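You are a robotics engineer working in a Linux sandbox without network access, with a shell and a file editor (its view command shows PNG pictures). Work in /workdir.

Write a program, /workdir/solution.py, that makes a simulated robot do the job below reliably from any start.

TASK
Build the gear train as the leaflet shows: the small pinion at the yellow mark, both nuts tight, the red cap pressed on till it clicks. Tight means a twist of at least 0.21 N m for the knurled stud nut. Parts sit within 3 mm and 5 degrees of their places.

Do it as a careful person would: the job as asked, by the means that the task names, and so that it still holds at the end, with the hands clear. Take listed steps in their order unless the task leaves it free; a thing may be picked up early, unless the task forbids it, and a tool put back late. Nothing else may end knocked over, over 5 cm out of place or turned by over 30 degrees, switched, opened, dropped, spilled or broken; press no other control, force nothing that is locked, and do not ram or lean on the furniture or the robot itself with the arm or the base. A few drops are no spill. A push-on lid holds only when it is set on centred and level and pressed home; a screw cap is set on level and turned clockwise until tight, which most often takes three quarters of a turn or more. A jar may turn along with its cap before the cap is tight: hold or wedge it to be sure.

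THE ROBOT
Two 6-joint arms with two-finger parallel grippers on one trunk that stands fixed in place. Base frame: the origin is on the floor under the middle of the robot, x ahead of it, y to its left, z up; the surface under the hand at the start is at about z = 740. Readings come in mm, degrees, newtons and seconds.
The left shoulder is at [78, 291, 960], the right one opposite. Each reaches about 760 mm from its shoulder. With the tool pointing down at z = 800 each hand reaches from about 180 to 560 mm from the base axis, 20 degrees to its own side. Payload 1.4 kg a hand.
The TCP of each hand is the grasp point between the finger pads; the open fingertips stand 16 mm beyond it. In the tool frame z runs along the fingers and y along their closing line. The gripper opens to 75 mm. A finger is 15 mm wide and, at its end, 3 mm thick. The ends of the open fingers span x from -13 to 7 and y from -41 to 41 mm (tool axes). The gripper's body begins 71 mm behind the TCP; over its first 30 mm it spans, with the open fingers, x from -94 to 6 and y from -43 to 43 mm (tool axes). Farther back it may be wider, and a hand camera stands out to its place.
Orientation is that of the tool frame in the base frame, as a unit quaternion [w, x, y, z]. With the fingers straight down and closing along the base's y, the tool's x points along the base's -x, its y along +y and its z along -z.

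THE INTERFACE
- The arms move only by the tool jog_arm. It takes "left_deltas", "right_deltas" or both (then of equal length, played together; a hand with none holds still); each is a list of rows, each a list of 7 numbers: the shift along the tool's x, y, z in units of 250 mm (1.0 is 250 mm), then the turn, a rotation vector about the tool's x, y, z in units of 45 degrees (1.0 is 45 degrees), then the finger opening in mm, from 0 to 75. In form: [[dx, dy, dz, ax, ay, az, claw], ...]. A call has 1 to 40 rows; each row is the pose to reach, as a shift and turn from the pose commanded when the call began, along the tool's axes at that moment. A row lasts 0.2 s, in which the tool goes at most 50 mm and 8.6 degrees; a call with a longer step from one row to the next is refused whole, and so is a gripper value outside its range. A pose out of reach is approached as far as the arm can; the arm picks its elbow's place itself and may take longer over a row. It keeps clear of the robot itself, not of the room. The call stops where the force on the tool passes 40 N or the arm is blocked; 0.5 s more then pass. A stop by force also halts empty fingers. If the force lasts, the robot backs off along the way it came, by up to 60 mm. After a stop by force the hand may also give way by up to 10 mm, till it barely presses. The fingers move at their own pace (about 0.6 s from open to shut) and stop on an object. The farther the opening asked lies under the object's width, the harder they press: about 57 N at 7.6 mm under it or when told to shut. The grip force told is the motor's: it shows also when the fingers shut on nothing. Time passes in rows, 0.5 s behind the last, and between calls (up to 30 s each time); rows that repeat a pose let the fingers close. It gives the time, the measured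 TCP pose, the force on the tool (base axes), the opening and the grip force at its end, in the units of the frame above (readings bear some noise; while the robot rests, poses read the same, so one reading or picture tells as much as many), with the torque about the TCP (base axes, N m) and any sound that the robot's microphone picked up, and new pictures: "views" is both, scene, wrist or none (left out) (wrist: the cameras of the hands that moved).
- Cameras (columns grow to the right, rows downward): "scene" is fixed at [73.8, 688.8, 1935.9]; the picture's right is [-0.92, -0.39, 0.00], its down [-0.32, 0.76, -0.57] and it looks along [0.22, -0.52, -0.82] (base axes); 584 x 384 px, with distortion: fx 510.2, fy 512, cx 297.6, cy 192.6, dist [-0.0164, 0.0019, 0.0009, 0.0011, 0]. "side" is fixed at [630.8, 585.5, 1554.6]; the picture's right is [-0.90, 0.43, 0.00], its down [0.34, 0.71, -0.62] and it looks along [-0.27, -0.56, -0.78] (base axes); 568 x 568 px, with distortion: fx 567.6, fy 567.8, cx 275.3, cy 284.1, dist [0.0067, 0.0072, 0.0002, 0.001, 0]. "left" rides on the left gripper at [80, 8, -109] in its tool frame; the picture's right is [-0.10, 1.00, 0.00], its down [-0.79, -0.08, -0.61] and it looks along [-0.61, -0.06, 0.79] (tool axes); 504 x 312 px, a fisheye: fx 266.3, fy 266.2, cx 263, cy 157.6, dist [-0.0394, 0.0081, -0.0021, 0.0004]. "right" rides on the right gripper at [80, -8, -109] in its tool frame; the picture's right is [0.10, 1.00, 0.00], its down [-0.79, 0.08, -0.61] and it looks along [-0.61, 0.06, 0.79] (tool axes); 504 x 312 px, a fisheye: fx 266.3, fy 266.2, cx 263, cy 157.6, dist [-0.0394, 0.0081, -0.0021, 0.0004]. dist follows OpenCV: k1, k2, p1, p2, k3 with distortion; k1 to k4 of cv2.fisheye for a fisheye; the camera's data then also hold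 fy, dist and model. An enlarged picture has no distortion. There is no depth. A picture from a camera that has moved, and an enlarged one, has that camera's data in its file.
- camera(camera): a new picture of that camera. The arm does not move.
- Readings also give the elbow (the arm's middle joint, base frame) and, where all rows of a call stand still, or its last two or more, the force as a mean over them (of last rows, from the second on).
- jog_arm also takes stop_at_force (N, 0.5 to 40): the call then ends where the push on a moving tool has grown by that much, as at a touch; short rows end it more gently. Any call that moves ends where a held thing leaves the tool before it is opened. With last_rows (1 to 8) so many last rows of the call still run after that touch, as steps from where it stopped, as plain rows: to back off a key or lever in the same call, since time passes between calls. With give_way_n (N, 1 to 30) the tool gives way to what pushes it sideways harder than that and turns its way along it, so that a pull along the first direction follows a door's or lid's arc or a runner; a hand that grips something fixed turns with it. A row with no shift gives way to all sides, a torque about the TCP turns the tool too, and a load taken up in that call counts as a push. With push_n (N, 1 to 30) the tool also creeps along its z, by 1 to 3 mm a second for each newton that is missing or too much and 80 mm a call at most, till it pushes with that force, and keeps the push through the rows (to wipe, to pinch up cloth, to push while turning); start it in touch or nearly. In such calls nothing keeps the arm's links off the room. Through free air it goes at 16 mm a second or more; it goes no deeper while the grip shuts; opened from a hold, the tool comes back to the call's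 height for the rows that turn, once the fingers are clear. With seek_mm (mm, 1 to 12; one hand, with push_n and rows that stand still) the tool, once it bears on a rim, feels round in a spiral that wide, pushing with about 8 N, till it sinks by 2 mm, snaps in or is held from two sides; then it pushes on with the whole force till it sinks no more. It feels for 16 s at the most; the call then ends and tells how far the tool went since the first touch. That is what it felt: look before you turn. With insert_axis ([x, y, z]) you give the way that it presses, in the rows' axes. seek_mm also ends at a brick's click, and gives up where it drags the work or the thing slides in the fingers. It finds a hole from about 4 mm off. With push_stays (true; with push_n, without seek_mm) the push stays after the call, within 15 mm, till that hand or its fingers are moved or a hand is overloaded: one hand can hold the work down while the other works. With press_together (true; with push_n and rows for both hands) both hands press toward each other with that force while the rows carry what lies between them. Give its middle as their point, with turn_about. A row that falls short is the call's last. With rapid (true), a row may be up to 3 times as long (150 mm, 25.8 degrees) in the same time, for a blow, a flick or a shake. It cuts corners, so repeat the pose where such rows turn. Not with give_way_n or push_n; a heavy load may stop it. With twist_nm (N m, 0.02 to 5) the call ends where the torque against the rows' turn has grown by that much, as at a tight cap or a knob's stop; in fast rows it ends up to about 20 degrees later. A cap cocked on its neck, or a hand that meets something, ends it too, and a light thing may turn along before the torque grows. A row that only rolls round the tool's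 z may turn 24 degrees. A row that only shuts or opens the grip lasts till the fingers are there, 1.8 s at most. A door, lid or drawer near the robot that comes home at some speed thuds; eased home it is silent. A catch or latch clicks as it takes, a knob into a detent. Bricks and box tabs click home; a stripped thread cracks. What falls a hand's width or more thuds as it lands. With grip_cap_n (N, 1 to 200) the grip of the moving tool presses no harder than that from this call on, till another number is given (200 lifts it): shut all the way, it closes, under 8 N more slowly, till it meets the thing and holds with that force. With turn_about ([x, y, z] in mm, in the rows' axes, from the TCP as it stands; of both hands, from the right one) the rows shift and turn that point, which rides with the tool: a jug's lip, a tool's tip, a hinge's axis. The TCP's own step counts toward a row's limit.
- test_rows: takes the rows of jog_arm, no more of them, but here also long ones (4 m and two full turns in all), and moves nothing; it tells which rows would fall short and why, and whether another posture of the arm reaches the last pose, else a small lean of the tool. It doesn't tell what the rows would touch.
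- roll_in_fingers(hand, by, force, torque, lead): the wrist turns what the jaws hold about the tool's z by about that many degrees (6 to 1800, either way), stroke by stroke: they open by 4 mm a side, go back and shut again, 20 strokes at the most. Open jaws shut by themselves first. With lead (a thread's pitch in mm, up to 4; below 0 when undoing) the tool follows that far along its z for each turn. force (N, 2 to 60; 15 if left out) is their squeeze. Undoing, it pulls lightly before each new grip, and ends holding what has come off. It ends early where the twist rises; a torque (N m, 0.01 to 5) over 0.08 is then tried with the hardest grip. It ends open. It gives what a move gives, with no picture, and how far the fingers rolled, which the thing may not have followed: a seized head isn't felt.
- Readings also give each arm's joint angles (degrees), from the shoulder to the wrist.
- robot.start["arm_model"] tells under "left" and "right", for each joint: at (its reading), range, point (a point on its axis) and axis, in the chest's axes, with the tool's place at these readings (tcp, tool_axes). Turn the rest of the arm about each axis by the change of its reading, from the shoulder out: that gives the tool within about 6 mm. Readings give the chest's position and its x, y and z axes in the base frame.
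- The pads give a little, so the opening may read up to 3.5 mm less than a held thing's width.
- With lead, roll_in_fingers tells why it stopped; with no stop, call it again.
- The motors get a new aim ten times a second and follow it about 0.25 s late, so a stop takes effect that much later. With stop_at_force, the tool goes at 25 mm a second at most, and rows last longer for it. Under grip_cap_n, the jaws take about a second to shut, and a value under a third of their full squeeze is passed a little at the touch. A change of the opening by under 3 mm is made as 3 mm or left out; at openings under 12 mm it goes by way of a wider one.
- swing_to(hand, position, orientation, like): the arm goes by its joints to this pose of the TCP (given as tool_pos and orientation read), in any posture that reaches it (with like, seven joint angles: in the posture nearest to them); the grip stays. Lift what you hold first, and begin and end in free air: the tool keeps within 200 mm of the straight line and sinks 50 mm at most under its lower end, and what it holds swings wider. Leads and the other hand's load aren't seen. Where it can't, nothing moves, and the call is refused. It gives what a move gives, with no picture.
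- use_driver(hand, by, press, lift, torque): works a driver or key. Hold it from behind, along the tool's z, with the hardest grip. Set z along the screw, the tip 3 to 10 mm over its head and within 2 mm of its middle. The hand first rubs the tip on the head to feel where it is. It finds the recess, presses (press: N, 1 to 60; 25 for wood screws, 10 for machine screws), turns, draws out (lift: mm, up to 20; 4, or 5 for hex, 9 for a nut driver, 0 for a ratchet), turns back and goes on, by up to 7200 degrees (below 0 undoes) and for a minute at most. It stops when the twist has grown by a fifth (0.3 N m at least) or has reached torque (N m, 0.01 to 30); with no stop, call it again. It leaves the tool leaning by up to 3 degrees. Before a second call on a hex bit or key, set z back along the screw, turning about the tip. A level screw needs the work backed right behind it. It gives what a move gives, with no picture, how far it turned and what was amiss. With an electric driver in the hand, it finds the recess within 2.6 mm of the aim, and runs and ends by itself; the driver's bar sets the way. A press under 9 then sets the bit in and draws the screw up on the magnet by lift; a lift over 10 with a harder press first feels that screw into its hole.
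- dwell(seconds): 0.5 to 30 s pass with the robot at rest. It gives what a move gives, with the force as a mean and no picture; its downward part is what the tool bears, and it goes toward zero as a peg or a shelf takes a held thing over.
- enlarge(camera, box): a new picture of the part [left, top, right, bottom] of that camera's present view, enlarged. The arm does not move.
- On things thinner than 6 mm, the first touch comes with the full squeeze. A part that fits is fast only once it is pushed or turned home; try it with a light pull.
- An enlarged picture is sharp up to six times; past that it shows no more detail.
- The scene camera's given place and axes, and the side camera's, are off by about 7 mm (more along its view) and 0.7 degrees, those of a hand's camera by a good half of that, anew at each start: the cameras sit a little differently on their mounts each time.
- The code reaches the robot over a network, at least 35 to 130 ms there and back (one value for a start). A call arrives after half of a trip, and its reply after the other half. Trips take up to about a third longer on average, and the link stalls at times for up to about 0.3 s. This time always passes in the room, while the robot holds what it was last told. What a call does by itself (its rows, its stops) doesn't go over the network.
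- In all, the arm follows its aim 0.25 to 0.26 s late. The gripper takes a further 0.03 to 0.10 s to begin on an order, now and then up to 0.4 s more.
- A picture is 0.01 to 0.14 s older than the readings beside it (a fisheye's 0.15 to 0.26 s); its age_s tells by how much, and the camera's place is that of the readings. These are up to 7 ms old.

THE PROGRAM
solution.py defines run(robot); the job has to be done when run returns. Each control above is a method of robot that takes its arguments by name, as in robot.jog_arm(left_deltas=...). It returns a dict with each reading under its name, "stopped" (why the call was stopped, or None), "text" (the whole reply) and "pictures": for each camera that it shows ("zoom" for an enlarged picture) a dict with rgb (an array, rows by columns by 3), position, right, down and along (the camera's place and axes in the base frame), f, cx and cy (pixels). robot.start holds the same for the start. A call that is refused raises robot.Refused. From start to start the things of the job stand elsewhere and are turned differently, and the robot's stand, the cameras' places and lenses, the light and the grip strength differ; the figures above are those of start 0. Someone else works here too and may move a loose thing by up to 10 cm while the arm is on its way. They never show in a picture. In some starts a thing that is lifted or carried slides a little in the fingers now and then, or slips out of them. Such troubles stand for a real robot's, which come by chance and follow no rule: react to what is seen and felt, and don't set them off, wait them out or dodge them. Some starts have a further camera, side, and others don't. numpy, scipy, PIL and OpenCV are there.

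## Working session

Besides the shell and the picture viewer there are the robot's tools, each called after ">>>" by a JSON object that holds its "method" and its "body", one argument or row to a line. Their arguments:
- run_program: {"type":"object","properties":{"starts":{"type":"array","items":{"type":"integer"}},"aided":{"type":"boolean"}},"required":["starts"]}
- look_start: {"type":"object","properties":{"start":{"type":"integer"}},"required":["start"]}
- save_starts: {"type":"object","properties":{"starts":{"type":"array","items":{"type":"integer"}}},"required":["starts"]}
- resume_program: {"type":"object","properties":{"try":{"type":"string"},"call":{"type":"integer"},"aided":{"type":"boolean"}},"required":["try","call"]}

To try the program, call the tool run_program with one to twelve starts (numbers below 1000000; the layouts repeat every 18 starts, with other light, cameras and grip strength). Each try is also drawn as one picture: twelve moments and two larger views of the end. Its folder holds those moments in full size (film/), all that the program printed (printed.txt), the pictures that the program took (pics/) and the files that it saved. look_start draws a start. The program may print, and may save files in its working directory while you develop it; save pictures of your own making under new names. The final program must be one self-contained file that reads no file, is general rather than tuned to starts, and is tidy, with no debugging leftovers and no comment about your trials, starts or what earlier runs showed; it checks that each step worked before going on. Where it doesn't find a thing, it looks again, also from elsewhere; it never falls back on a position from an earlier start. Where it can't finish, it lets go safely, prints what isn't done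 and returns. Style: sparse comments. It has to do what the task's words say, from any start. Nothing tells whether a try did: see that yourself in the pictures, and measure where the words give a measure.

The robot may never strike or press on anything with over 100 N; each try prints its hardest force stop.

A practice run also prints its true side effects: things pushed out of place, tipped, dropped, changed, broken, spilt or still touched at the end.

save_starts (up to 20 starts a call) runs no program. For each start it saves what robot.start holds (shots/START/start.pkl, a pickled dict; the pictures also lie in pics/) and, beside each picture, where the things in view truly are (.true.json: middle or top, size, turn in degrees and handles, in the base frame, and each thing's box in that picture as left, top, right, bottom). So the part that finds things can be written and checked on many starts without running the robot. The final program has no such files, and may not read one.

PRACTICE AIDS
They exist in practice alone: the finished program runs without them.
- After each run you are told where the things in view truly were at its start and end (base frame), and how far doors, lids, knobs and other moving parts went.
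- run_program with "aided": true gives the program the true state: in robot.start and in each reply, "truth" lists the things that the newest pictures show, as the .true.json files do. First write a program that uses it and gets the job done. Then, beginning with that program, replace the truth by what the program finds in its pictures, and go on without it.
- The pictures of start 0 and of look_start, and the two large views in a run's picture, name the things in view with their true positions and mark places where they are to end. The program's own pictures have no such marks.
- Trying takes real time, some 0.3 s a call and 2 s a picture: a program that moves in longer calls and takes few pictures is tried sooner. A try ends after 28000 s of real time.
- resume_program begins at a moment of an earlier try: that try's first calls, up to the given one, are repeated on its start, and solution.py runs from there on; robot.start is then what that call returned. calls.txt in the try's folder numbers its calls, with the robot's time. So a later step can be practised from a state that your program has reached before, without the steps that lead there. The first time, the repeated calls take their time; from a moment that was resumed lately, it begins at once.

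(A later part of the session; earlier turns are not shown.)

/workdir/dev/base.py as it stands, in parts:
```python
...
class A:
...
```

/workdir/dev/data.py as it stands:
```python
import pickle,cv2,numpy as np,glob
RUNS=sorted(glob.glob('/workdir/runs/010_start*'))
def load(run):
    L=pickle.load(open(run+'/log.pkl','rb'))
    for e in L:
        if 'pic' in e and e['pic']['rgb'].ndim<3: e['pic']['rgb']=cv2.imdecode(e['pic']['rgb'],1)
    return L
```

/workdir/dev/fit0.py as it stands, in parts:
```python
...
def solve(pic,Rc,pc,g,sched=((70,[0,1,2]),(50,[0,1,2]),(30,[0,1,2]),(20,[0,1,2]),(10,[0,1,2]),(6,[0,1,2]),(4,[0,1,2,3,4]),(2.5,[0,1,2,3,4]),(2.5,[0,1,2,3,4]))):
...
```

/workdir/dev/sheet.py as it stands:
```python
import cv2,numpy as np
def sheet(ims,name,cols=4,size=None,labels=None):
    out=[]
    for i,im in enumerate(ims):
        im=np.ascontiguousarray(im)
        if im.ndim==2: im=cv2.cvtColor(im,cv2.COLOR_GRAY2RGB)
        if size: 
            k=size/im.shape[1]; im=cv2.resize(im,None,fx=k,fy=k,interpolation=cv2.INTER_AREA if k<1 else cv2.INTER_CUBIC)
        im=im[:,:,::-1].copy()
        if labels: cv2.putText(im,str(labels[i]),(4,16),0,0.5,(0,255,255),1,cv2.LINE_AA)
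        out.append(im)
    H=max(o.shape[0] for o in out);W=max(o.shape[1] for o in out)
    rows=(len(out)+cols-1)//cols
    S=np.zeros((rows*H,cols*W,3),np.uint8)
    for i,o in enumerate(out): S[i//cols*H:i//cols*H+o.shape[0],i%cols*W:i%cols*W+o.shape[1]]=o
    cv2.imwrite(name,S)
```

View /workdir/pics/a.png

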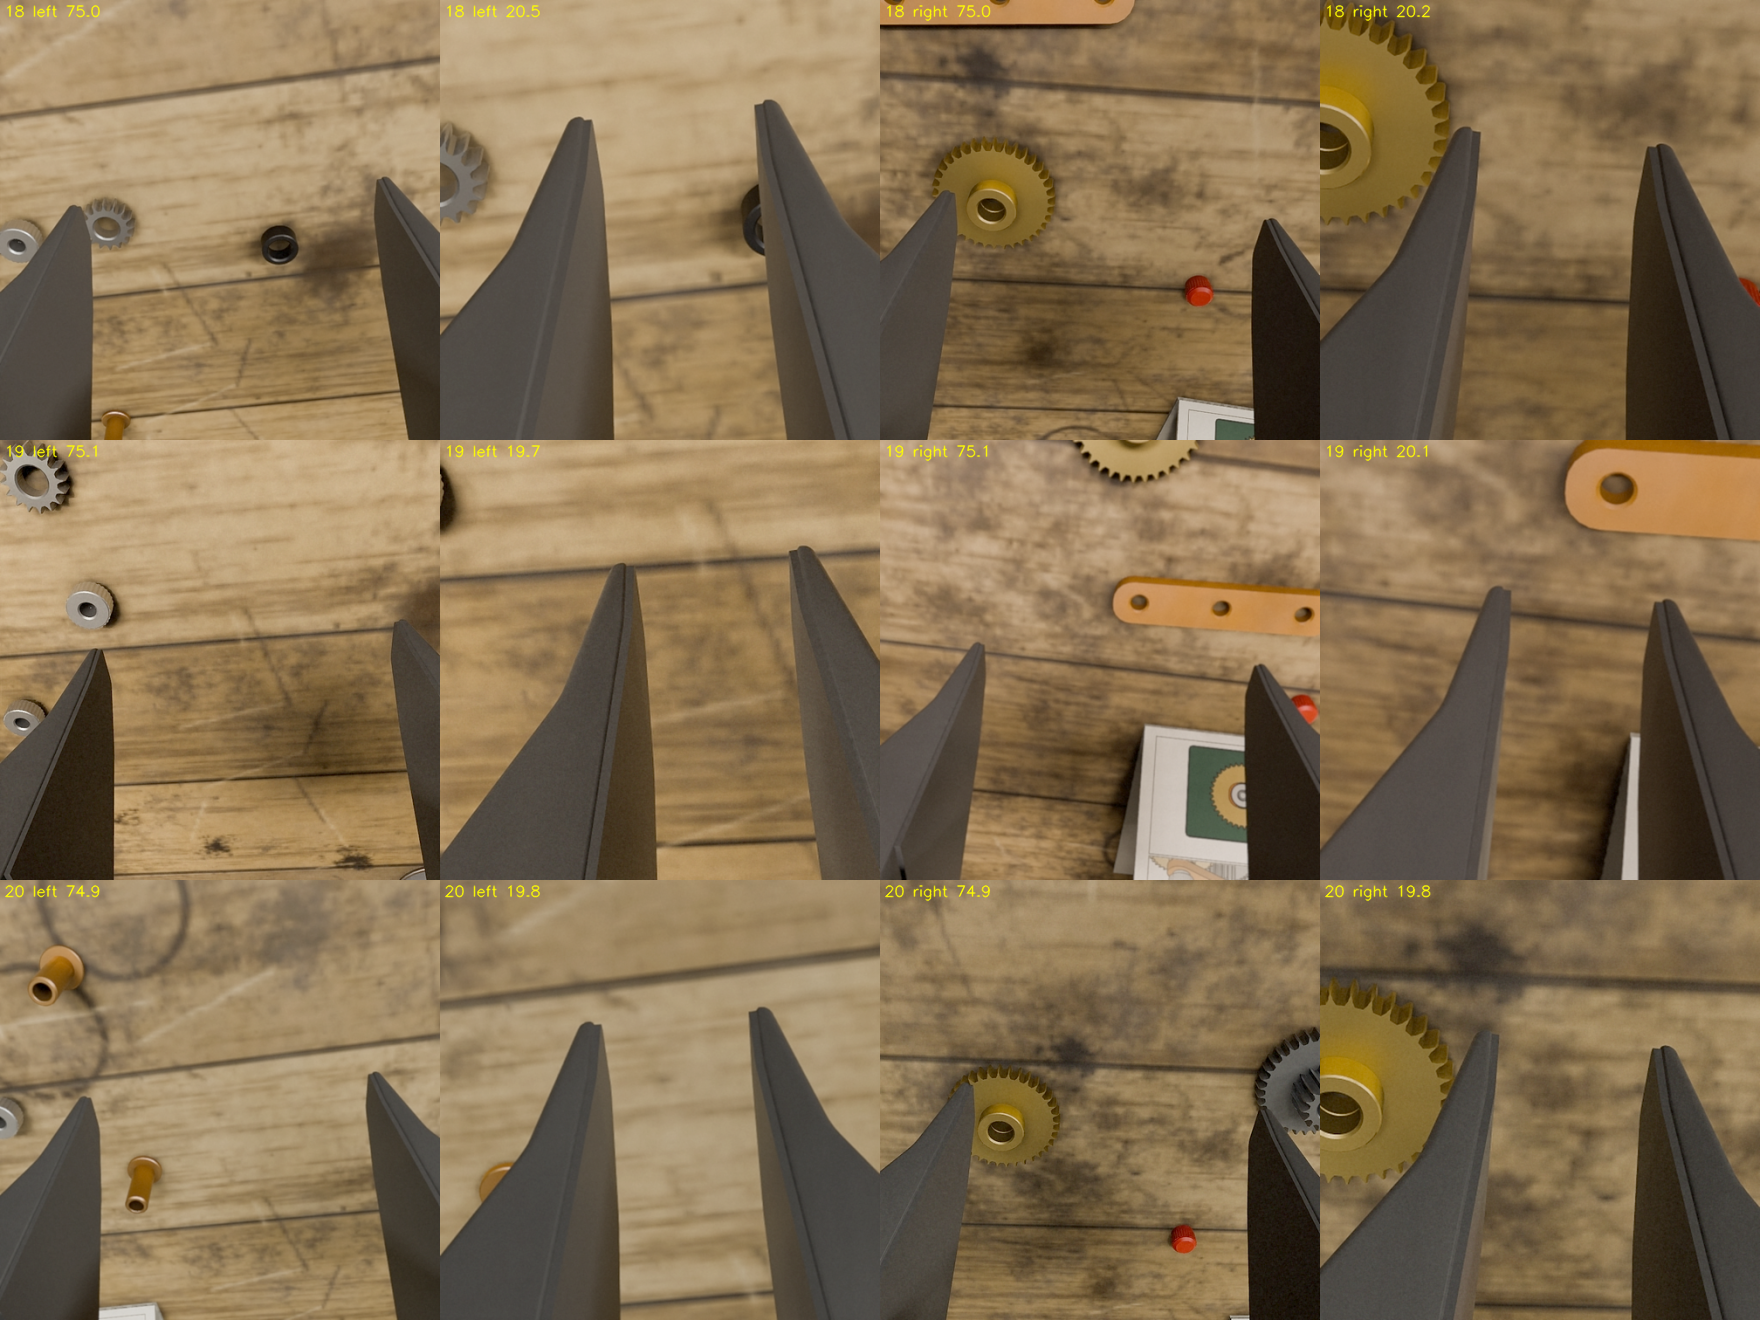

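```bash
cd /workdir; python -c "
import sys;sys.path.insert(0,'dev')
from data import *;from sheet import sheet
D={}
for r in RUNS[:5]:
  L=load(r)
  for e in L:
    if e['kind']=='zoom' and e['tag'] not in('fingers','survey','plate'): D.setdefault(e['tag'],[]).append((r[-2:],e['pic']['rgb']))
ims=[];lab=[]
for k,v in D.items():
  for r,im in v[1:4]:
    c=70 if k not in ('orange tie bar','double gear','brass gear') else 30
    ims.append((255*(im[c:-c,c:-c]/255.)**.7).astype(np.uint8));lab.append(r+' '+k)
sheet(ims,'pics/a.png',6,320,lab)
"
```

```text
(no output)
```

View /workdir/pics/a.png

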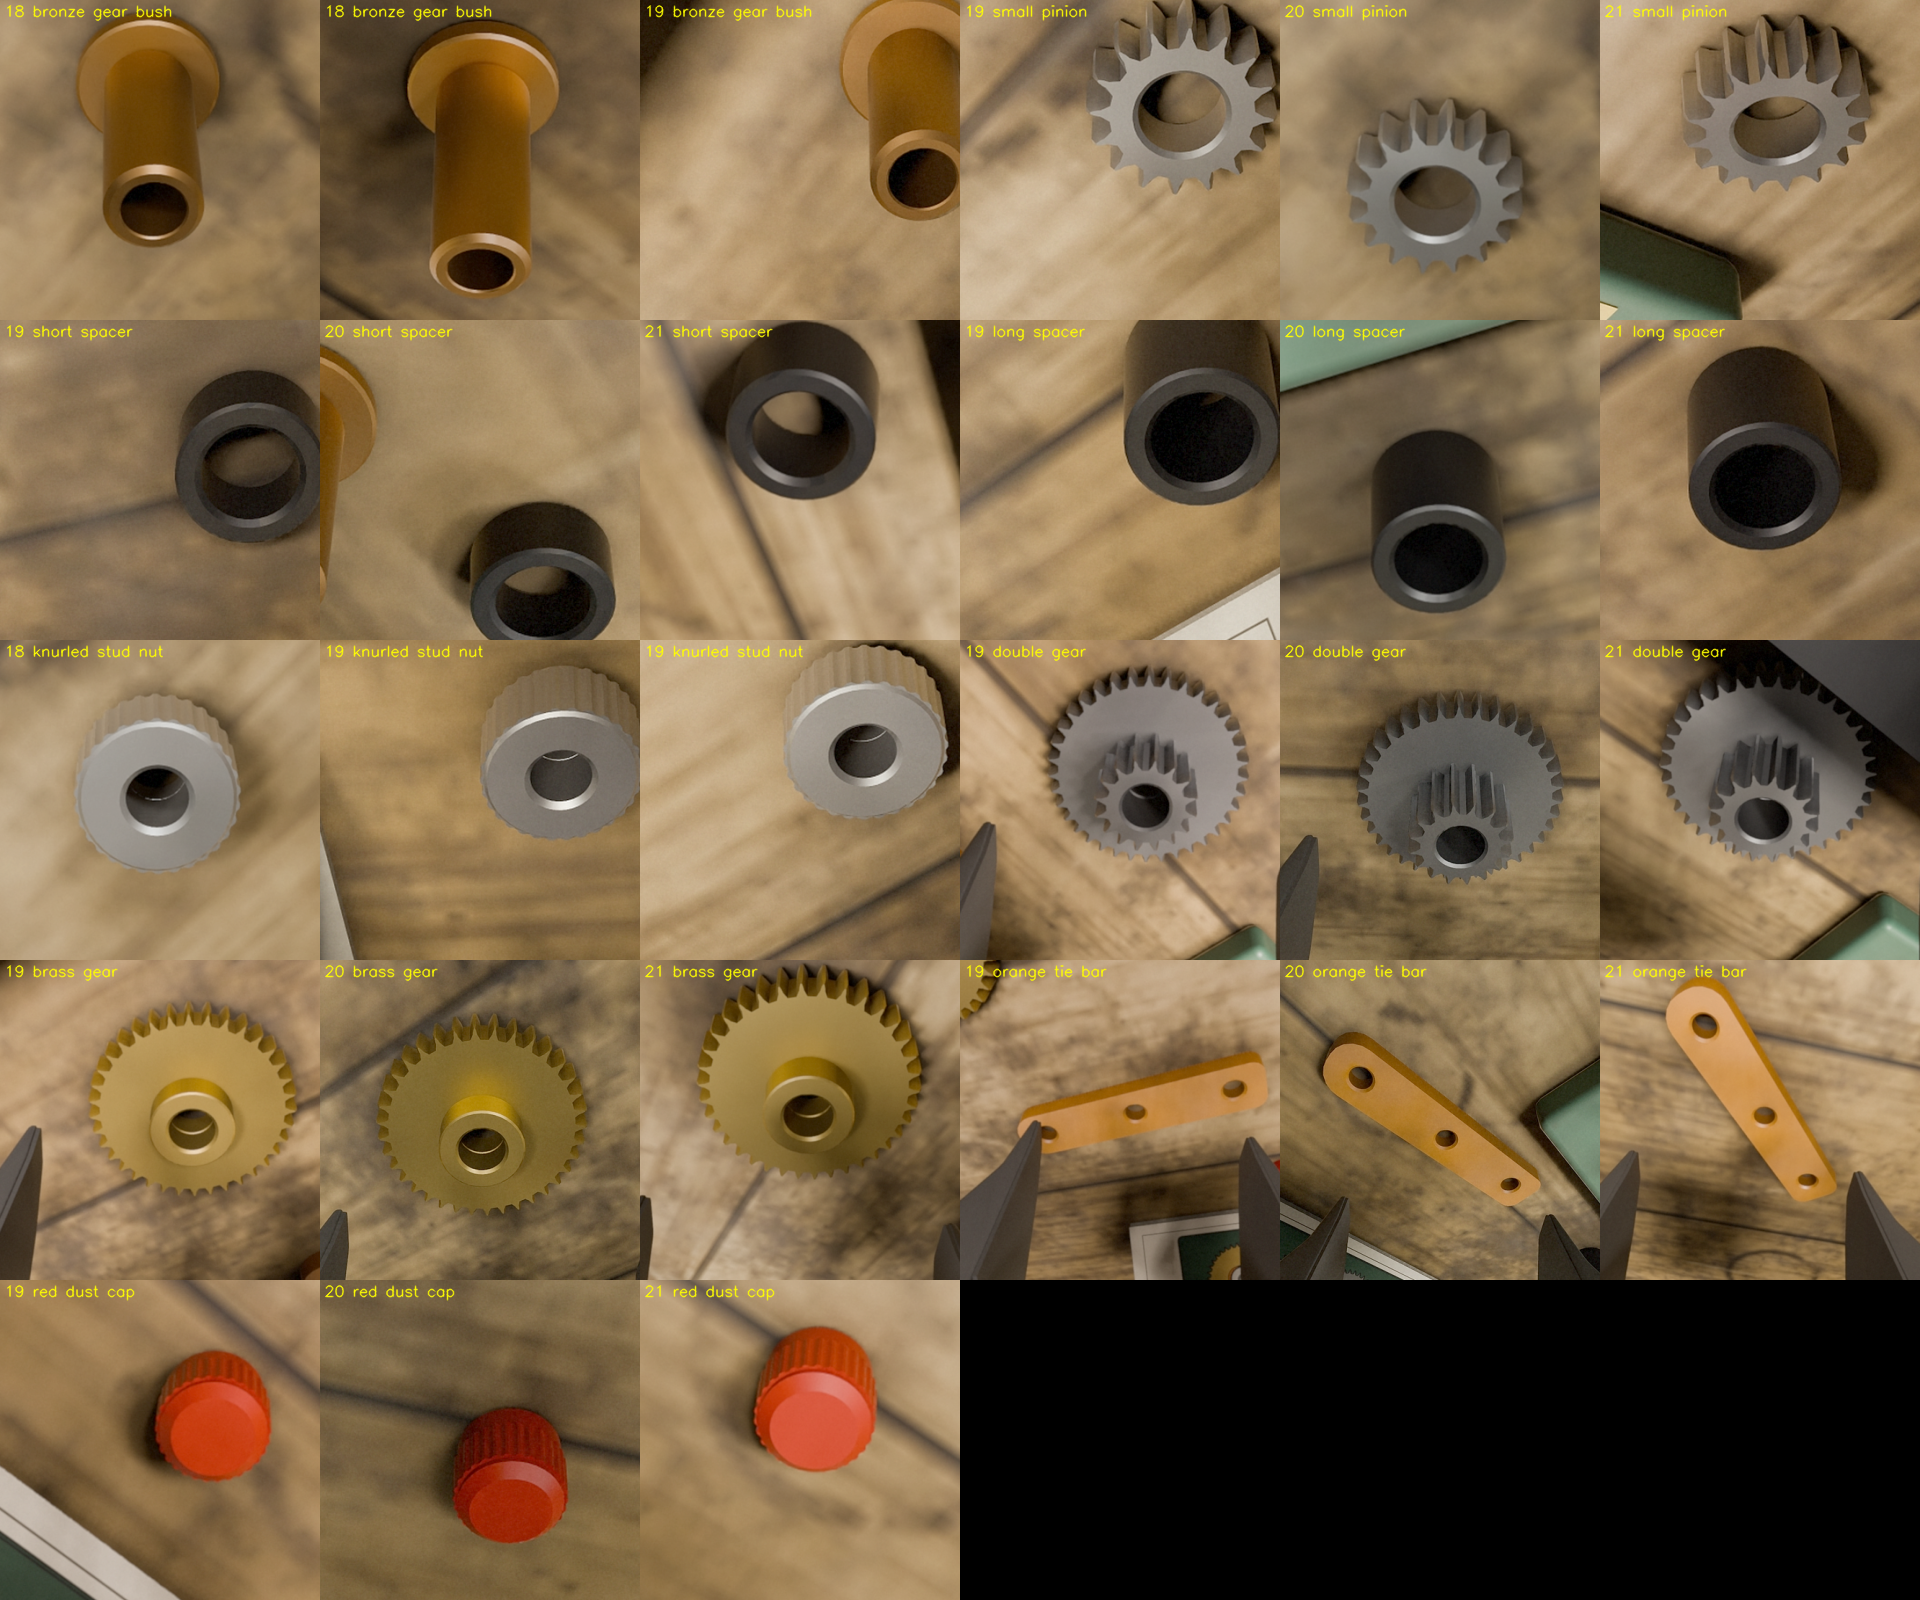

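```bash
mkdir -p /workdir/src; cd /workdir; cat > src/a_geom.py <<'E'
"""Assembles the feed gear train, guided by the two wrist cameras."""
import cv2
import numpy as np
from scipy.spatial.transform import Rotation

TABLE = 740.0
UP = np.array([0.0, 0.0, 1.0])
DEG = np.pi / 180


# ---------------------------------------------------------------- geometry

def norm(v):
    return np.linalg.norm(v, axis=-1)


def unit(v):
    return v / (np.linalg.norm(v, axis=-1, keepdims=True) + 1e-12)


def turn(vector):
    return cv2.Rodrigues(np.array(vector, float))[0]


def turn_of(R):
    return Rotation.from_matrix(R[:3, :3]).as_rotvec()


def rot(axis, angle):
    c, s = np.cos(angle), np.sin(angle)
    return np.array([[[1, 0, 0], [0, c, -s], [0, s, c]],
                     [[c, 0, s], [0, 1, 0], [-s, 0, c]],
                     [[c, -s, 0], [s, c, 0], [0, 0, 1]]][axis], float)


def frame(p=(0, 0, 0), R=np.eye(3)):
    T = np.eye(4)
    T[:3, :3], T[:3, 3] = R, p
    return T


def inv(T):
    return frame(-T[:3, :3].T @ T[:3, 3], T[:3, :3].T)


def apply(T, P):
    return np.asarray(P, float) @ T[:3, :3].T + T[:3, 3]


def moved(T, shift):
    return frame(T[:3, 3] + shift, T[:3, :3])


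def raised(T, dz):
    return moved(T, UP * dz)


def heading(v):
    return np.arctan2(v[1], v[0])


def wrap(angle, period=2 * np.pi):
    return (angle + period / 2) % period - period / 2


def lean(T):
    return np.arccos(np.clip(T[2, 2], -1, 1))


def tool_axes(yaw, tilt=0.0):
    """Fingers down, their tips swung forward by tilt, the whole turned by yaw."""
    return rot(2, yaw) @ rot(1, -tilt) @ np.diag([-1.0, 1.0, -1.0])


def blend(A, B, share):
    step = turn(share * turn_of(A[:3, :3].T @ B[:3, :3]))
    return frame(A[:3, 3] + share * (B[:3, 3] - A[:3, 3]), A[:3, :3] @ step)


JOINT_LOW = np.radians([-148, -88, 22, -88, -88, -118])
JOINT_HIGH = np.radians([148, 118, 175, 88, 88, 118])
WRIST_TO_TCP = np.array([44.0, 0.0, 166.3])


def shoulder(side):
    return np.array([60.0, 300.0 * side, 960.0])


def forward(side, q):
    R, p = rot(2, q[0]), shoulder(side)
    for link, angle in zip(([20, 0, 0], [0, 0, 264], [-60, 0, 245]), q[1:4]):
        p = p + R @ link
        R = R @ rot(1, angle)
    p = p + R @ [0, 0, 74]
    R = R @ rot(0, q[4]) @ rot(2, q[5])
    return frame(p + R @ WRIST_TO_TCP, R)


def inverse(side, T):
    """Joint angles for a tool pose; NaN where it is out of reach."""
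    w = apply(T, -WRIST_TO_TCP) - shoulder(side)
    yaw = heading(w)
    M, w = rot(2, -yaw) @ T[:3, :3], rot(2, -yaw) @ w
    pitch = np.arctan2(M[0, 2], M[2, 2]) % (2 * np.pi)
    N = rot(1, -pitch) @ M
    x, z = w[0] - 20 - 74 * np.sin(pitch), w[2] - 74 * np.cos(pitch)
    a, b = 264.0, np.hypot(60, 245)
    c = (x * x + z * z - a * a - b * b) / (2 * a * b)
    bend = np.arccos(c) if abs(c) <= 1 else np.nan
    upper = np.arctan2(x, z) - np.arctan2(b * np.sin(bend), a + b * np.cos(bend))
    elbow = bend + np.arctan2(60, 245)
    return np.array([yaw, upper, elbow, pitch - upper - elbow,
                     np.arctan2(-N[1, 2], N[2, 2]), np.arctan2(-N[0, 1], N[0, 0])])


def joint_margin(q):
    margin = np.minimum(q - JOINT_LOW, JOINT_HIGH - q).min()
    return -1.0 if np.isnan(margin) else margin
E
cat > src/b_shapes.py <<'E'


# ---------------------------------------------------------------- shapes
# edges(eye) gives rows of point, tangent and, for the green plate's borders,
# the way in which the picture gets redder. inside(P) tells what a shape hides.

def edge_rows(P, tangent, redder=(0, 0, 0)):
    return np.hstack([P, np.broadcast_to(tangent, P.shape), np.broadcast_to(redder, P.shape)])


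def line(a, b, step=2.0, redder=(0, 0, 0)):
    a, b = np.array(a, float), np.array(b, float)
    n = max(1, int(round(norm(b - a) / step)))
    return edge_rows(a + (np.arange(n)[:, None] + 0.5) / n * (b - a), unit(b - a), redder)


def ring(r, z, centre=(0, 0), arc=(0, 2 * np.pi)):
    n = int(np.clip(r * 4, 20, 56) * (arc[1] - arc[0]) / (2 * np.pi))
    a = arc[0] + (np.arange(n) + 0.5) / n * (arc[1] - arc[0])
    c, s = np.cos(a), np.sin(a)
    return edge_rows(np.c_[centre[0] + r * c, centre[1] + r * s, z + 0 * a], np.c_[-s, c, 0 * a])


def flanks(eye, r, z0, z1, centre=(0, 0)):
    """The two outlines of an upright cylinder."""
    v = eye[:2] - centre
    spread = np.arccos(min(r / (norm(v) + 1e-9), 1))
    feet = [centre + r * np.array([np.cos(a), np.sin(a)]) for a in heading(v) + np.array([-spread, spread])]
    return np.vstack([line([*f, z0], [*f, z1], 1.5) for f in feet])


def teeth(count, z, root, root_half, tip, tip_half):
    corners = np.array([[root, -root_half, z], [tip, -tip_half, z], [tip, tip_half, z], [root, root_half, z]])
    rows = []
    for k in range(count):
        c = corners @ rot(2, 2 * np.pi * k / count).T
        following = rot(2, 2 * np.pi * (k + 1) / count) @ corners[0]
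        rows += [line(c[0], c[1], 2.5), line(c[2], c[3], 2.5), line(c[3], following, 2.5)]
    return np.vstack(rows)


class Turned:
    """A round part: outer profile and bore as (radius, height) pairs, plus tooth outlines."""

    def __init__(self, outer, bore, rings, walls=(), wheels=()):
        self.outer, self.bore, self.walls = np.array(outer, float), np.array(bore, float), walls
        self.height, self.radius = self.outer[-1, 1], self.outer[:, 0].max()
        self.fixed = np.vstack([ring(r, z) for r, z in rings] + [teeth(*w) for w in wheels])
        self.period = 2 * np.pi / np.gcd.reduce([w[0] for w in wheels]) if wheels else 0.0
        self.pitch = 2 * np.pi / max(w[0] for w in wheels) if wheels else 0.0

    def edges(self, eye):
        return np.vstack([self.fixed] + [flanks(eye, *w) for w in self.walls])

    def inside(self, P):
        r, z = np.hypot(P[..., 0], P[..., 1]), P[..., 2]
        return ((z > 0.1) & (z < self.height - 0.1) & (r < np.interp(z, *self.outer.T[::-1]) - 0.15)
                & (r > np.interp(z, *self.bore.T[::-1]) + 0.15))


class Bar:
    height, radius, period, pitch = 10.0, 68.0, np.pi, 0.0

    def __init__(self, half=68.0, side=14.0, corner=11.0, hole=5.5):
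        self.half, self.side, self.corner, self.hole = half, side, corner, hole
        x, y = half - corner, side - corner
        rows = []
        for z in (0.0, self.height):
            rows += [line([-x, s * side, z], [x, s * side, z], 3) for s in (-1, 1)]
            rows += [line([s * half, -y, z], [s * half, y, z]) for s in (-1, 1)]
            rows += [ring(corner, z, c, (k * np.pi / 2, (k + 1) * np.pi / 2))
                     for k, c in enumerate([(x, y), (-x, y), (-x, -y), (x, -y)])]
        self.fixed = np.vstack(rows + [ring(hole, self.height, (c, 0)) for c in (-52, 0, 52)])

    def edges(self, eye):
        return self.fixed

    def inside(self, P):
        out = np.maximum(np.abs(P[..., :2]) - [self.half - self.corner, self.side - self.corner], 0)
        hole = np.hypot(wrap(P[..., 0], 52), P[..., 1])
        return (norm(out) < self.corner - 0.15) & (np.abs(P[..., 2] - 5) < 4.9) & (hole > self.hole + 0.15)


class Plate:
    """The origin is under the middle stud at the height of the plate's top; y points to the yellow mark."""
    half, fillet, skirt, heel = (51.85, 115.0), 4.7, 18.7, 1.1
    mark = (20.3, 91.2, 109.6)
    studs = {1: 64.7, 0: 59.1, -1: 64.7}

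    def edges(self, eye):
        rows = []
        for axis in (0, 1):
            along = np.eye(3)[1 - axis] * (self.half[1 - axis] - 10)
            for out in np.eye(3)[axis] * [[-1], [1]]:
                near = eye @ out > self.half[axis]
                r = self.heel if near else self.fillet
                centre = out * (self.half[axis] - r) + UP * (r - self.skirt if near else -r)
                normal = unit(np.cross(along, centre - eye))
                normal *= np.sign(normal @ out)
                rim = centre + normal * r
                rows.append(line(rim - along, rim + along, 8 if near else 4, normal))
        x, y0, y1 = self.mark
        corners = np.array([[-x, y0, 0], [x, y0, 0], [x, y1, 0], [-x, y1, 0]])
        for a, b in zip(corners, np.roll(corners, -1, 0)):
            rows.append(line(a + unit(b - a) * 2, b - unit(b - a) * 2, 2, np.cross(UP, unit(b - a))))
        for k, top in self.studs.items():
            rows += [flanks(eye, 4.95, 8, top - 2, (0, 52 * k)), ring(3.75, top, (0, 52 * k))]
        return np.vstack(rows)

    def inside(self, P):
        k = np.clip(np.round(P[..., 1] / 52), -1, 1)
        stud = (np.hypot(P[..., 0], P[..., 1] - 52 * k) < 4.8) & (P[..., 2] < np.where(k, 64, 58))
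        return (P[..., 2] > 0) & stud


class Fingers:
    """Both fingers in the tool frame; outlines as (x, thickness, z)."""
    back = np.array([[7, 1, 16], [7, 3, 15], [7, 6, -6], [7, 13, -19], [7, 22, -35]], float)
    pad = np.array([[7, 0, 16], [-7, 0, 16], [-20, 0, 2], [-45, 0, -25]], float)

    def __init__(self, opening):
        self.opening = opening

    def edges(self, eye):
        rows = []
        for s in (-1, 1):
            for outline in (self.back, self.pad):
                P = (outline + [0, self.opening / 2, 0]) * [1, s, 1]
                rows += [line(a, b, 1.0) for a, b in zip(P, P[1:])]
        return np.vstack(rows)

    def inside(self, P, margin=0.5):
        x, t, z = P[..., 0], np.abs(P[..., 1]) - self.opening / 2, P[..., 2]
        return ((z < 16 + margin) & (z > -75) & (x < 7.5 + margin) & (x > -8 - margin - 1.1 * (16 - z))
                & (t > -margin) & (t < np.interp(z, [-75, -45, -6, 16], [30, 27, 6.5, 3]) + margin))
E
cat > src/c_vision.py <<'E'


# ---------------------------------------------------------------- vision

RAY = np.cumsum(np.minimum(0.4 * 1.18 ** np.arange(48), 4.0))


class View:
    """An undistorted picture with the pose of its camera."""

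    def __init__(self, picture, camera):
        self.rgb, self.camera = picture["rgb"], camera
        self.f, self.centre = picture["f"], np.array([picture["cx"], picture["cy"]])
        self.size = np.array(self.rgb.shape[1::-1])
        self.log = np.log(self.rgb.astype(np.float32) + 16)
        self.cache = {}

    def project(self, P):
        X = apply(inv(self.camera), P)
        return self.f * X[..., :2] / np.maximum(X[..., 2:], 1) + self.centre

    def ray(self, pixel):
        pixel = np.asarray(pixel, float)
        return np.concatenate([(pixel - self.centre) / self.f, np.ones_like(pixel[..., :1])], -1) @ self.camera[:3, :3].T

    def on_level(self, pixel, z):
        ray = self.ray(pixel)
        return self.camera[:3, 3] + ray * (z - self.camera[2, 3]) / np.minimum(ray[..., 2:], -0.02)

    def shows(self, pixel, border=3):
        return ((pixel > border) & (pixel < self.size - 1 - border)).all(-1)

    def pixels_per_mm(self, P):
        return self.f / np.maximum(apply(inv(self.camera), P)[..., 2], 20)

    def sample(self, pixels, blur):
        blur = round(blur * 2) / 2 + 0.25
        if blur not in self.cache:
            self.cache[blur] = cv2.GaussianBlur(self.log, (0, 0), blur)
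        pixels = pixels.astype(np.float32)
        return cv2.remap(self.cache[blur], pixels[..., 0], pixels[..., 1], cv2.INTER_LINEAR,
                         borderMode=cv2.BORDER_REPLICATE)

    def edge_maps(self, shrink):
        """How clearly an edge with each of eight normals runs through each pixel of the shrunk picture."""
        if ("maps", shrink) not in self.cache:
            small = cv2.GaussianBlur(self.log, (0, 0), 0.6 * shrink)[::shrink, ::shrink]
            gx, gy = (cv2.Sobel(small, cv2.CV_32F, 1 - k, k) / 8 for k in (0, 1))
            xx, xy, yy = (gx * gx).sum(2), (gx * gy).sum(2), (gy * gy).sum(2)
            strength = np.sqrt(xx + yy)
            normal = 0.5 * np.arctan2(2 * xy, xx - yy)
            strength = strength / (strength + cv2.GaussianBlur(strength, (0, 0), 2.5) + 0.04)
            maps = [strength * (np.cos(normal - k * np.pi / 8) ** 8 - 0.27) for k in range(8)]
            self.cache["maps", shrink] = np.array([cv2.GaussianBlur(m, (0, 0), 0.6) for m in maps], np.float32)
        return self.cache["maps", shrink]


def hidden(P, eye, things):
    steps = P[:, None] + unit(eye - P)[:, None] * RAY[:, None]
    out = np.zeros(len(P), bool)
    for shape, T in things:
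        out |= shape.inside(apply(inv(T), steps)).any(1)
    return out


def seen_edges(view, shape, T, hiders=()):
    eye = view.camera[:3, 3]
    E = shape.edges(apply(inv(T), eye))
    E = E[view.shows(view.project(apply(T, E[:, :3])))]
    own = [] if isinstance(shape, Fingers) else [(shape, T)]
    return E[~hidden(apply(T, E[:, :3]), eye, own + list(hiders))]


def in_picture(view, E, T):
    """Pixels and unit normals of edge rows."""
    u = view.project(apply(T, E[:, :3]))
    t = unit(view.project(apply(T, E[:, :3] + 0.1 * E[:, 3:6])) - u)
    n = np.c_[-t[:, 1], t[:, 0]]
    redder = ((view.project(apply(T, E[:, :3] + 0.1 * E[:, 6:])) - u) * n).sum(1)
    return u, np.where(redder[:, None] < 0, -n, n)


def find_edges(view, E, T, reach):
    """Looks along each edge's normal; gives the pixel found, the normal and whether there was an edge."""
    u, n = in_picture(view, E, T)
    span = np.clip(reach * np.median(view.pixels_per_mm(apply(T, E[:, :3]))), 2.5, 90)
    blur, step = max(0.7, span / 12), max(0.5, span / 16)
    s = np.arange(-np.ceil(span / step) - 2, np.ceil(span / step) + 3) * step
    across = u[:, None] + s[None, :, None] * n[:, None]
    colour = sum(view.sample(across + o * (n @ [[0, 1], [-1, 0]])[:, None], blur) for o in (-1.5, 0, 1.5)) / 3
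    slope = (colour[:, 2:] - colour[:, :-2]) / (2 * step) * (blur + 0.5)
    response = np.where(E[:, 6:].any(1)[:, None], 2.5 * (slope[..., 0] - slope[..., 1]), norm(slope))
    a, b, c = response[:, :-2], response[:, 1:-1], response[:, 2:]
    s = s[2:-2]
    peaks = np.where((b >= a) & (b >= c) & (b > 0.045), np.sqrt(np.abs(b)) * np.exp(-(s / span) ** 2), 0)
    pick = np.arange(len(u)), peaks.argmax(1)
    a, b, c = a[pick], b[pick], c[pick]
    offset = s[pick[1]] + step * np.clip((a - c) / (2 * (a - 2 * b + c) - 1e-9), -1, 1)
    return u + offset[:, None] * n, n, peaks[pick] > 0


def sweep(view, shape, poses, reach, hiders=(), grain=0.45):
    """The best of the poses, each slid across the picture by up to reach; gives its score, pose and pixel shift."""
    scale = view.pixels_per_mm(poses[0][:3, 3])
    shrink = max(1, int(round(scale * grain)))
    maps, r = view.edge_maps(shrink), int(reach * scale / shrink) + 1
    if ("padded", shrink, r) not in view.cache:
        view.cache["padded", shrink, r] = np.pad(maps, ((0, 0), (r, r + 1), (r, r + 1)))
    maps = view.cache["padded", shrink, r]
    best = (-1.0, poses[0], np.zeros(2))
    for T in poses:
        E = seen_edges(view, shape, T, hiders)
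        if len(E) < 20:
            continue
        u, n = in_picture(view, E, T)
        total = np.zeros((2 * r + 1, 2 * r + 1), np.float32)
        for (x, y), k in zip(np.rint(u / shrink).astype(int), np.rint(heading(n.T) / np.pi * 8).astype(int) % 8):
            total += maps[k, y:y + 2 * r + 1, x:x + 2 * r + 1]
        y, x = np.unravel_index(total.argmax(), total.shape)
        score = total[y, x] / (len(E) + 20)
        if score > best[0]:
            best = (score, T, np.array([x - r, y - r], float) * shrink)
    return best


def slide(view, T, shift, normal, anchor=(0, 0, 0)):
    """Moves a pose within a plane so that its anchor point moves by so many pixels."""
    p, eye = apply(T, anchor), view.camera[:3, 3]
    ray = view.ray(view.project(p) + shift)
    return moved(T, eye + ray * ((p - eye) @ normal) / (ray @ normal) - p)


class Fit:
    """Refines a pose against the picture's edges.

    sigma gives how far the pose may be off the prior: degrees about, then mm along, the axes of the frame 'about'.
    """

    def __init__(self, views, shape, T, sigma, reaches, hiders=(), about=None, prior=None):
        prior = T if prior is None else prior
        about = frame(prior[:3, 3]) if about is None else about
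        stiffness = np.diag(1 / (np.array(sigma) * np.repeat([DEG, 1], 3)) ** 2)
        self.shape, self.pose, self.support, self.count, self.information = shape, T, 0.0, 0, stiffness * 0
        for reach in reaches:
            found = [(v, E, *find_edges(v, E, self.pose, reach)) for v in views
                     for E in [seen_edges(v, shape, self.pose, hiders)] if len(E)]
            if not found:
                return
            for k in range(4):
                r, J, scale, good = (np.concatenate(a) for a in zip(*(self.rows(about, *f) for f in found)))
                spread = np.maximum(0.6, scale * reach / (1.5 if k < 2 else 4))
                weight = good / (1 + (r / spread) ** 2) ** 2 / np.maximum(spread, 0.15 * scale) ** 2 / 4
                self.information = J.T @ (J * weight[:, None])
                off = inv(about) @ self.pose @ inv(prior) @ about
                off = np.r_[turn_of(off), off[:3, 3]]
                d = -np.linalg.solve(self.information + stiffness, J.T @ (weight * r) + stiffness @ off)
                self.pose = about @ frame(d[3:], turn(d[:3])) @ inv(about) @ self.pose
            self.count = len(r)
            self.support = np.mean(good & (np.abs(r) < np.maximum(0.9, 0.25 * scale)))

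    def rows(self, about, view, E, pixel, n, good):
        P = apply(self.pose, E[:, :3])
        X = apply(inv(view.camera), P)
        r = ((view.project(P) - pixel) * n).sum(1)
        g = np.c_[n, -(n * X[:, :2]).sum(1) / X[:, 2]] * (view.f / X[:, 2:])
        g = g @ view.camera[:3, :3].T @ about[:3, :3]
        return r, np.c_[np.cross(apply(inv(about), P), g), g], view.f / X[:, 2], good
E
cat > dev/lib.py <<'E'
import sys;sys.path.insert(0,'/workdir/dev')
import glob,time,pickle
for _f in sorted(glob.glob('/workdir/src/*.py')): exec(compile(open(_f).read(),_f,'exec'))
from data import load,RUNS
from sheet import sheet
np.set_printoptions(precision=2,suppress=True,linewidth=170)
def camT(pic):
    M=np.c_[pic['right'],pic['down'],pic['along']];U,_,V=np.linalg.svd(M);return frame(pic['position'],U@V)
def nominal_mount(side):
    M=np.c_[[-0.1*side,1,0],[-0.79,-0.08*side,-0.61],[-0.61,-0.06*side,0.79]];U,_,V=np.linalg.svd(M);return frame([80,8*side,-109],U@V)
def draw(view,items,k=1.,gamma=.7,reach=None,im=None):
    if im is None: im=cv2.resize((255*(view.rgb/255.)**gamma).astype(np.uint8),None,fx=k,fy=k,interpolation=cv2.INTER_CUBIC)
    for shape,T,hiders in items:
        E=seen_edges(view,shape,T,hiders)
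        if not len(E): continue
        u,n=in_picture(view,E,T);m,_,good=find_edges(view,E,T,reach or .5);r=np.abs(((u-m)*n).sum(1));sc=view.pixels_per_mm(apply(T,E[:,:3]))
        for p,g,e,s in zip((u+.5)*k-.5,good,r,sc):
            cv2.circle(im,tuple(int(v*16) for v in p),16,(255,0,0) if not g else (0,255,255) if e<max(.9,.25*s) else (255,0,255),-1,cv2.LINE_AA,4)
    return im
E
cat > dev/t1.py <<'E'
from lib import *
F=[]
for r in RUNS:
    L=load(r)
    for n,side in (('left',1),('right',-1)):
        S=[e for e in L if e['kind']=='zoom' and e['tag']=='fingers' and e['arm']==n]
        if len(S)==2: F.append((r[-2:],side,[(e['w'],e['pic'],inv(frame(e['p'],e['R']))@camT(e['pic'])) for e in S]))
pickle.dump(F,open('dev/fing.pkl','wb'))
ims=[]
for r,side,S in F[:4]:
    print(r,side,S[0][2][:3].round(3).tolist())
    for w,pic,M in S:
        v=View(pic,M);sh=Fingers(w)
        sc,T,sft=sweep(v,sh,[frame()],12,grain=.6);T=slide(v,T,sft,M[:3,2])
        f=Fit([v],sh,T,[.5]*3+[5]*3,[3,2,1,.5],about=M,prior=frame())
        print(r,side,w,sc,f.support,f.pose[:3,3],turn_of(f.pose)/DEG)
        ims.append(draw(v,[(sh,f.pose,())]))
sheet(ims,'pics/a.png',4,480)
E
python dev/t1.py
```

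```text
18 1 [[-0.097, -0.788, -0.608, 80.612], [0.995, -0.075, -0.062, 8.187], [0.003, -0.611, 0.792, -109.159]]
18 1 75.0 0.13024771 0.445 [1.84 0.15 2.97] [-0.53 -0.08  0.39]
18 1 20.5 0.21836005 0.71875 [ 6.39  3.37 -3.01] [-0.02 -0.04  0.08]
18 -1 [[0.099, -0.787, -0.609, 79.579], [0.995, 0.078, 0.061, -8.979], [-0.0, -0.612, 0.791, -109.784]]
18 -1 75.0 0.107329994 0.41237113402061853 [-0.91  5.57  0.38] [ 0.15 -0.17 -0.32]
18 -1 20.2 0.1633986 0.75 [  5.91   0.81 -10.47] [-0.07 -0.13 -0.11]
19 1 [[-0.096, -0.787, -0.609, 80.745], [0.995, -0.075, -0.06, 7.552], [0.001, -0.612, 0.791, -109.17]]
19 1 75.1 0.14197639 0.45226130653266333 [0.41 5.47 2.8 ] [-0.39  0.08  0.04]
19 1 19.7 0.18225376 0.7763975155279503 [ 4.78  7.34 -2.18] [-0.14 -0.04 -0.16]
19 -1 [[0.097, -0.787, -0.609, 79.148], [0.995, 0.076, 0.061, -7.845], [-0.001, -0.612, 0.791, -109.884]]
19 -1 75.1 0.19623835 0.45595854922279794 [-5.41  6.23  1.26] [-0.37 -0.22  0.14]
19 -1 20.1 0.2262989 0.4716981132075472 [-4.04  5.36  0.41] [ 0.06 -0.08 -0.25]
```

View /workdir/pics/a.png

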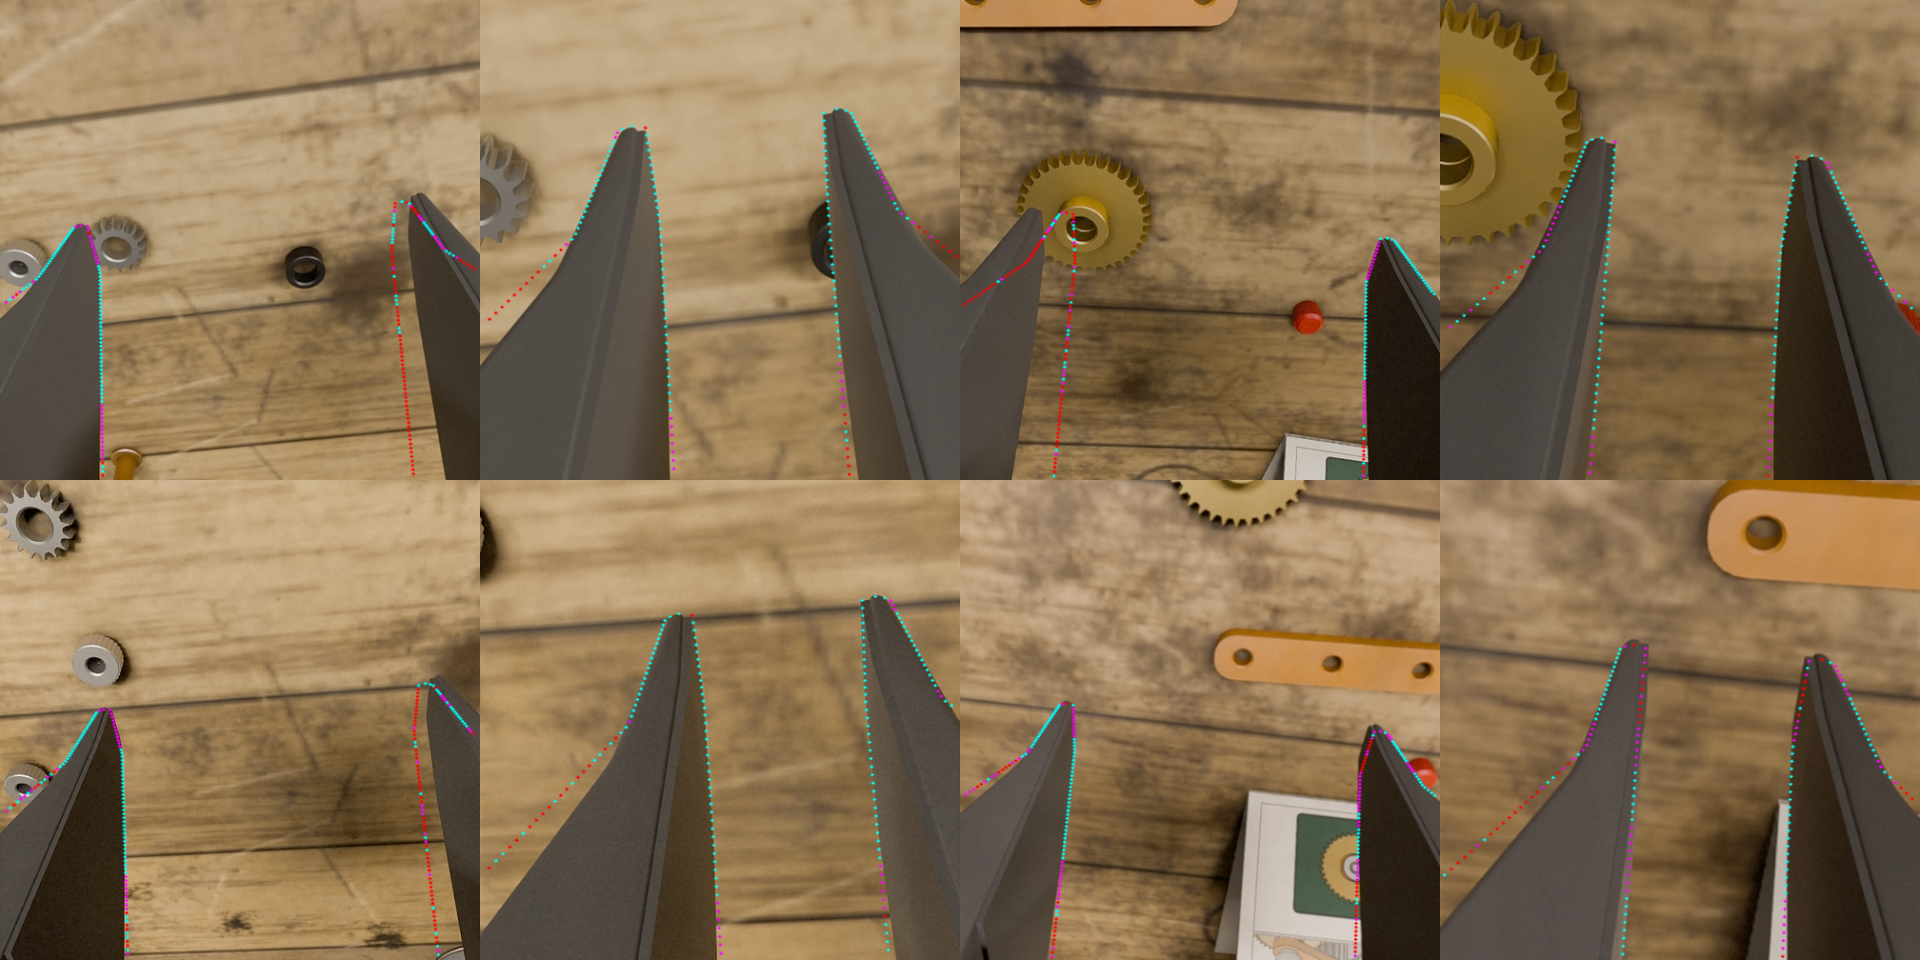

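```bash
cd /workdir; cat > dev/t2.py <<'E'
from lib import *
for r in RUNS[:4]:
    L=load(r)
    for n,side in (('left',1),('right',-1)):
        S=[e for e in L if e['kind']=='zoom' and e['arm']==n]
        s=-side
        A=[frame(e['p'],e['R']) for e in S];C=[camT(e['pic']) for e in S]
        J=[forward(side,np.radians([s*q[0],q[1],q[3],q[4],s*(q[5]-90),s*q[6]])) for q in [e['q'] for e in S]]
        def sd(X,Y):
            D=[inv(x)@y for x,y in zip(X,Y)];M=D[0];v=np.array([np.r_[d[:3,3],turn_of(d[:3,:3]@M[:3,:3].T)/DEG] for d in D]);return v[:,:3].mean(0),v.std(0)
        print(r[-2:],n,'tool-cam',*sd(A,C),'| j-cam',sd(J,C)[1],'| j-tool',sd(J,A)[1])
print(S[0]['pic'].keys(),S[0]['pic']['position'],S[0]['pic']['right'])
E
python dev/t2.py
```

```text
18 left tool-cam [  80.84    8.11 -109.39] [0.3  0.45 0.31 0.06 0.05 0.06] | j-cam [0.31 0.47 0.31 0.06 0.07 0.08] | j-tool [0.31 0.24 0.23 0.06 0.07 0.08]
18 right tool-cam [  79.79   -8.74 -109.88] [0.54 0.31 0.31 0.05 0.06 0.06] | j-cam [0.56 0.29 0.29 0.04 0.07 0.07] | j-tool [0.21 0.23 0.13 0.05 0.05 0.07]
19 left tool-cam [  80.64    7.41 -109.13] [0.5  0.24 0.3  0.08 0.11 0.05] | j-cam [0.53 0.28 0.33 0.06 0.11 0.06] | j-tool [0.28 0.23 0.24 0.05 0.07 0.06]
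19 right tool-cam [  79.61   -8.25 -109.61] [0.44 0.44 0.33 0.05 0.07 0.07] | j-cam [0.47 0.46 0.35 0.04 0.08 0.04] | j-tool [0.24 0.28 0.21 0.06 0.07 0.05]
20 left tool-cam [  79.3     7.49 -109.02] [0.58 0.49 0.35 0.04 0.12 0.05] | j-cam [0.53 0.46 0.35 0.05 0.12 0.05] | j-tool [0.25 0.23 0.24 0.05 0.07 0.07]
20 right tool-cam [  79.63   -6.84 -109.81] [0.56 0.37 0.33 0.08 0.07 0.08] | j-cam [0.53 0.42 0.37 0.08 0.09 0.08] | j-tool [0.26 0.27 0.21 0.07 0.07 0.04]
21 left tool-cam [  80.13    6.69 -109.12] [0.63 0.46 0.22 0.07 0.11 0.1 ] | j-cam [0.58 0.44 0.23 0.06 0.14 0.07] | j-tool [0.31 0.26 0.24 0.06 0.1  0.06]
21 right tool-cam [  79.02   -7.83 -109.72] [0.38 0.76 0.32 0.08 0.07 0.09] | j-cam [0.39 0.78 0.29 0.07 0.06 0.07] | j-tool [0.2  0.24 0.16 0.04 0.06 0.06]
dict_keys(['position', 'right', 'down', 'along', 'f', 'cx', 'cy', 'age_s', 'rgb']) [ 248.2 -348.5 1059.9] [-0.1   0.99  0.  ]
```

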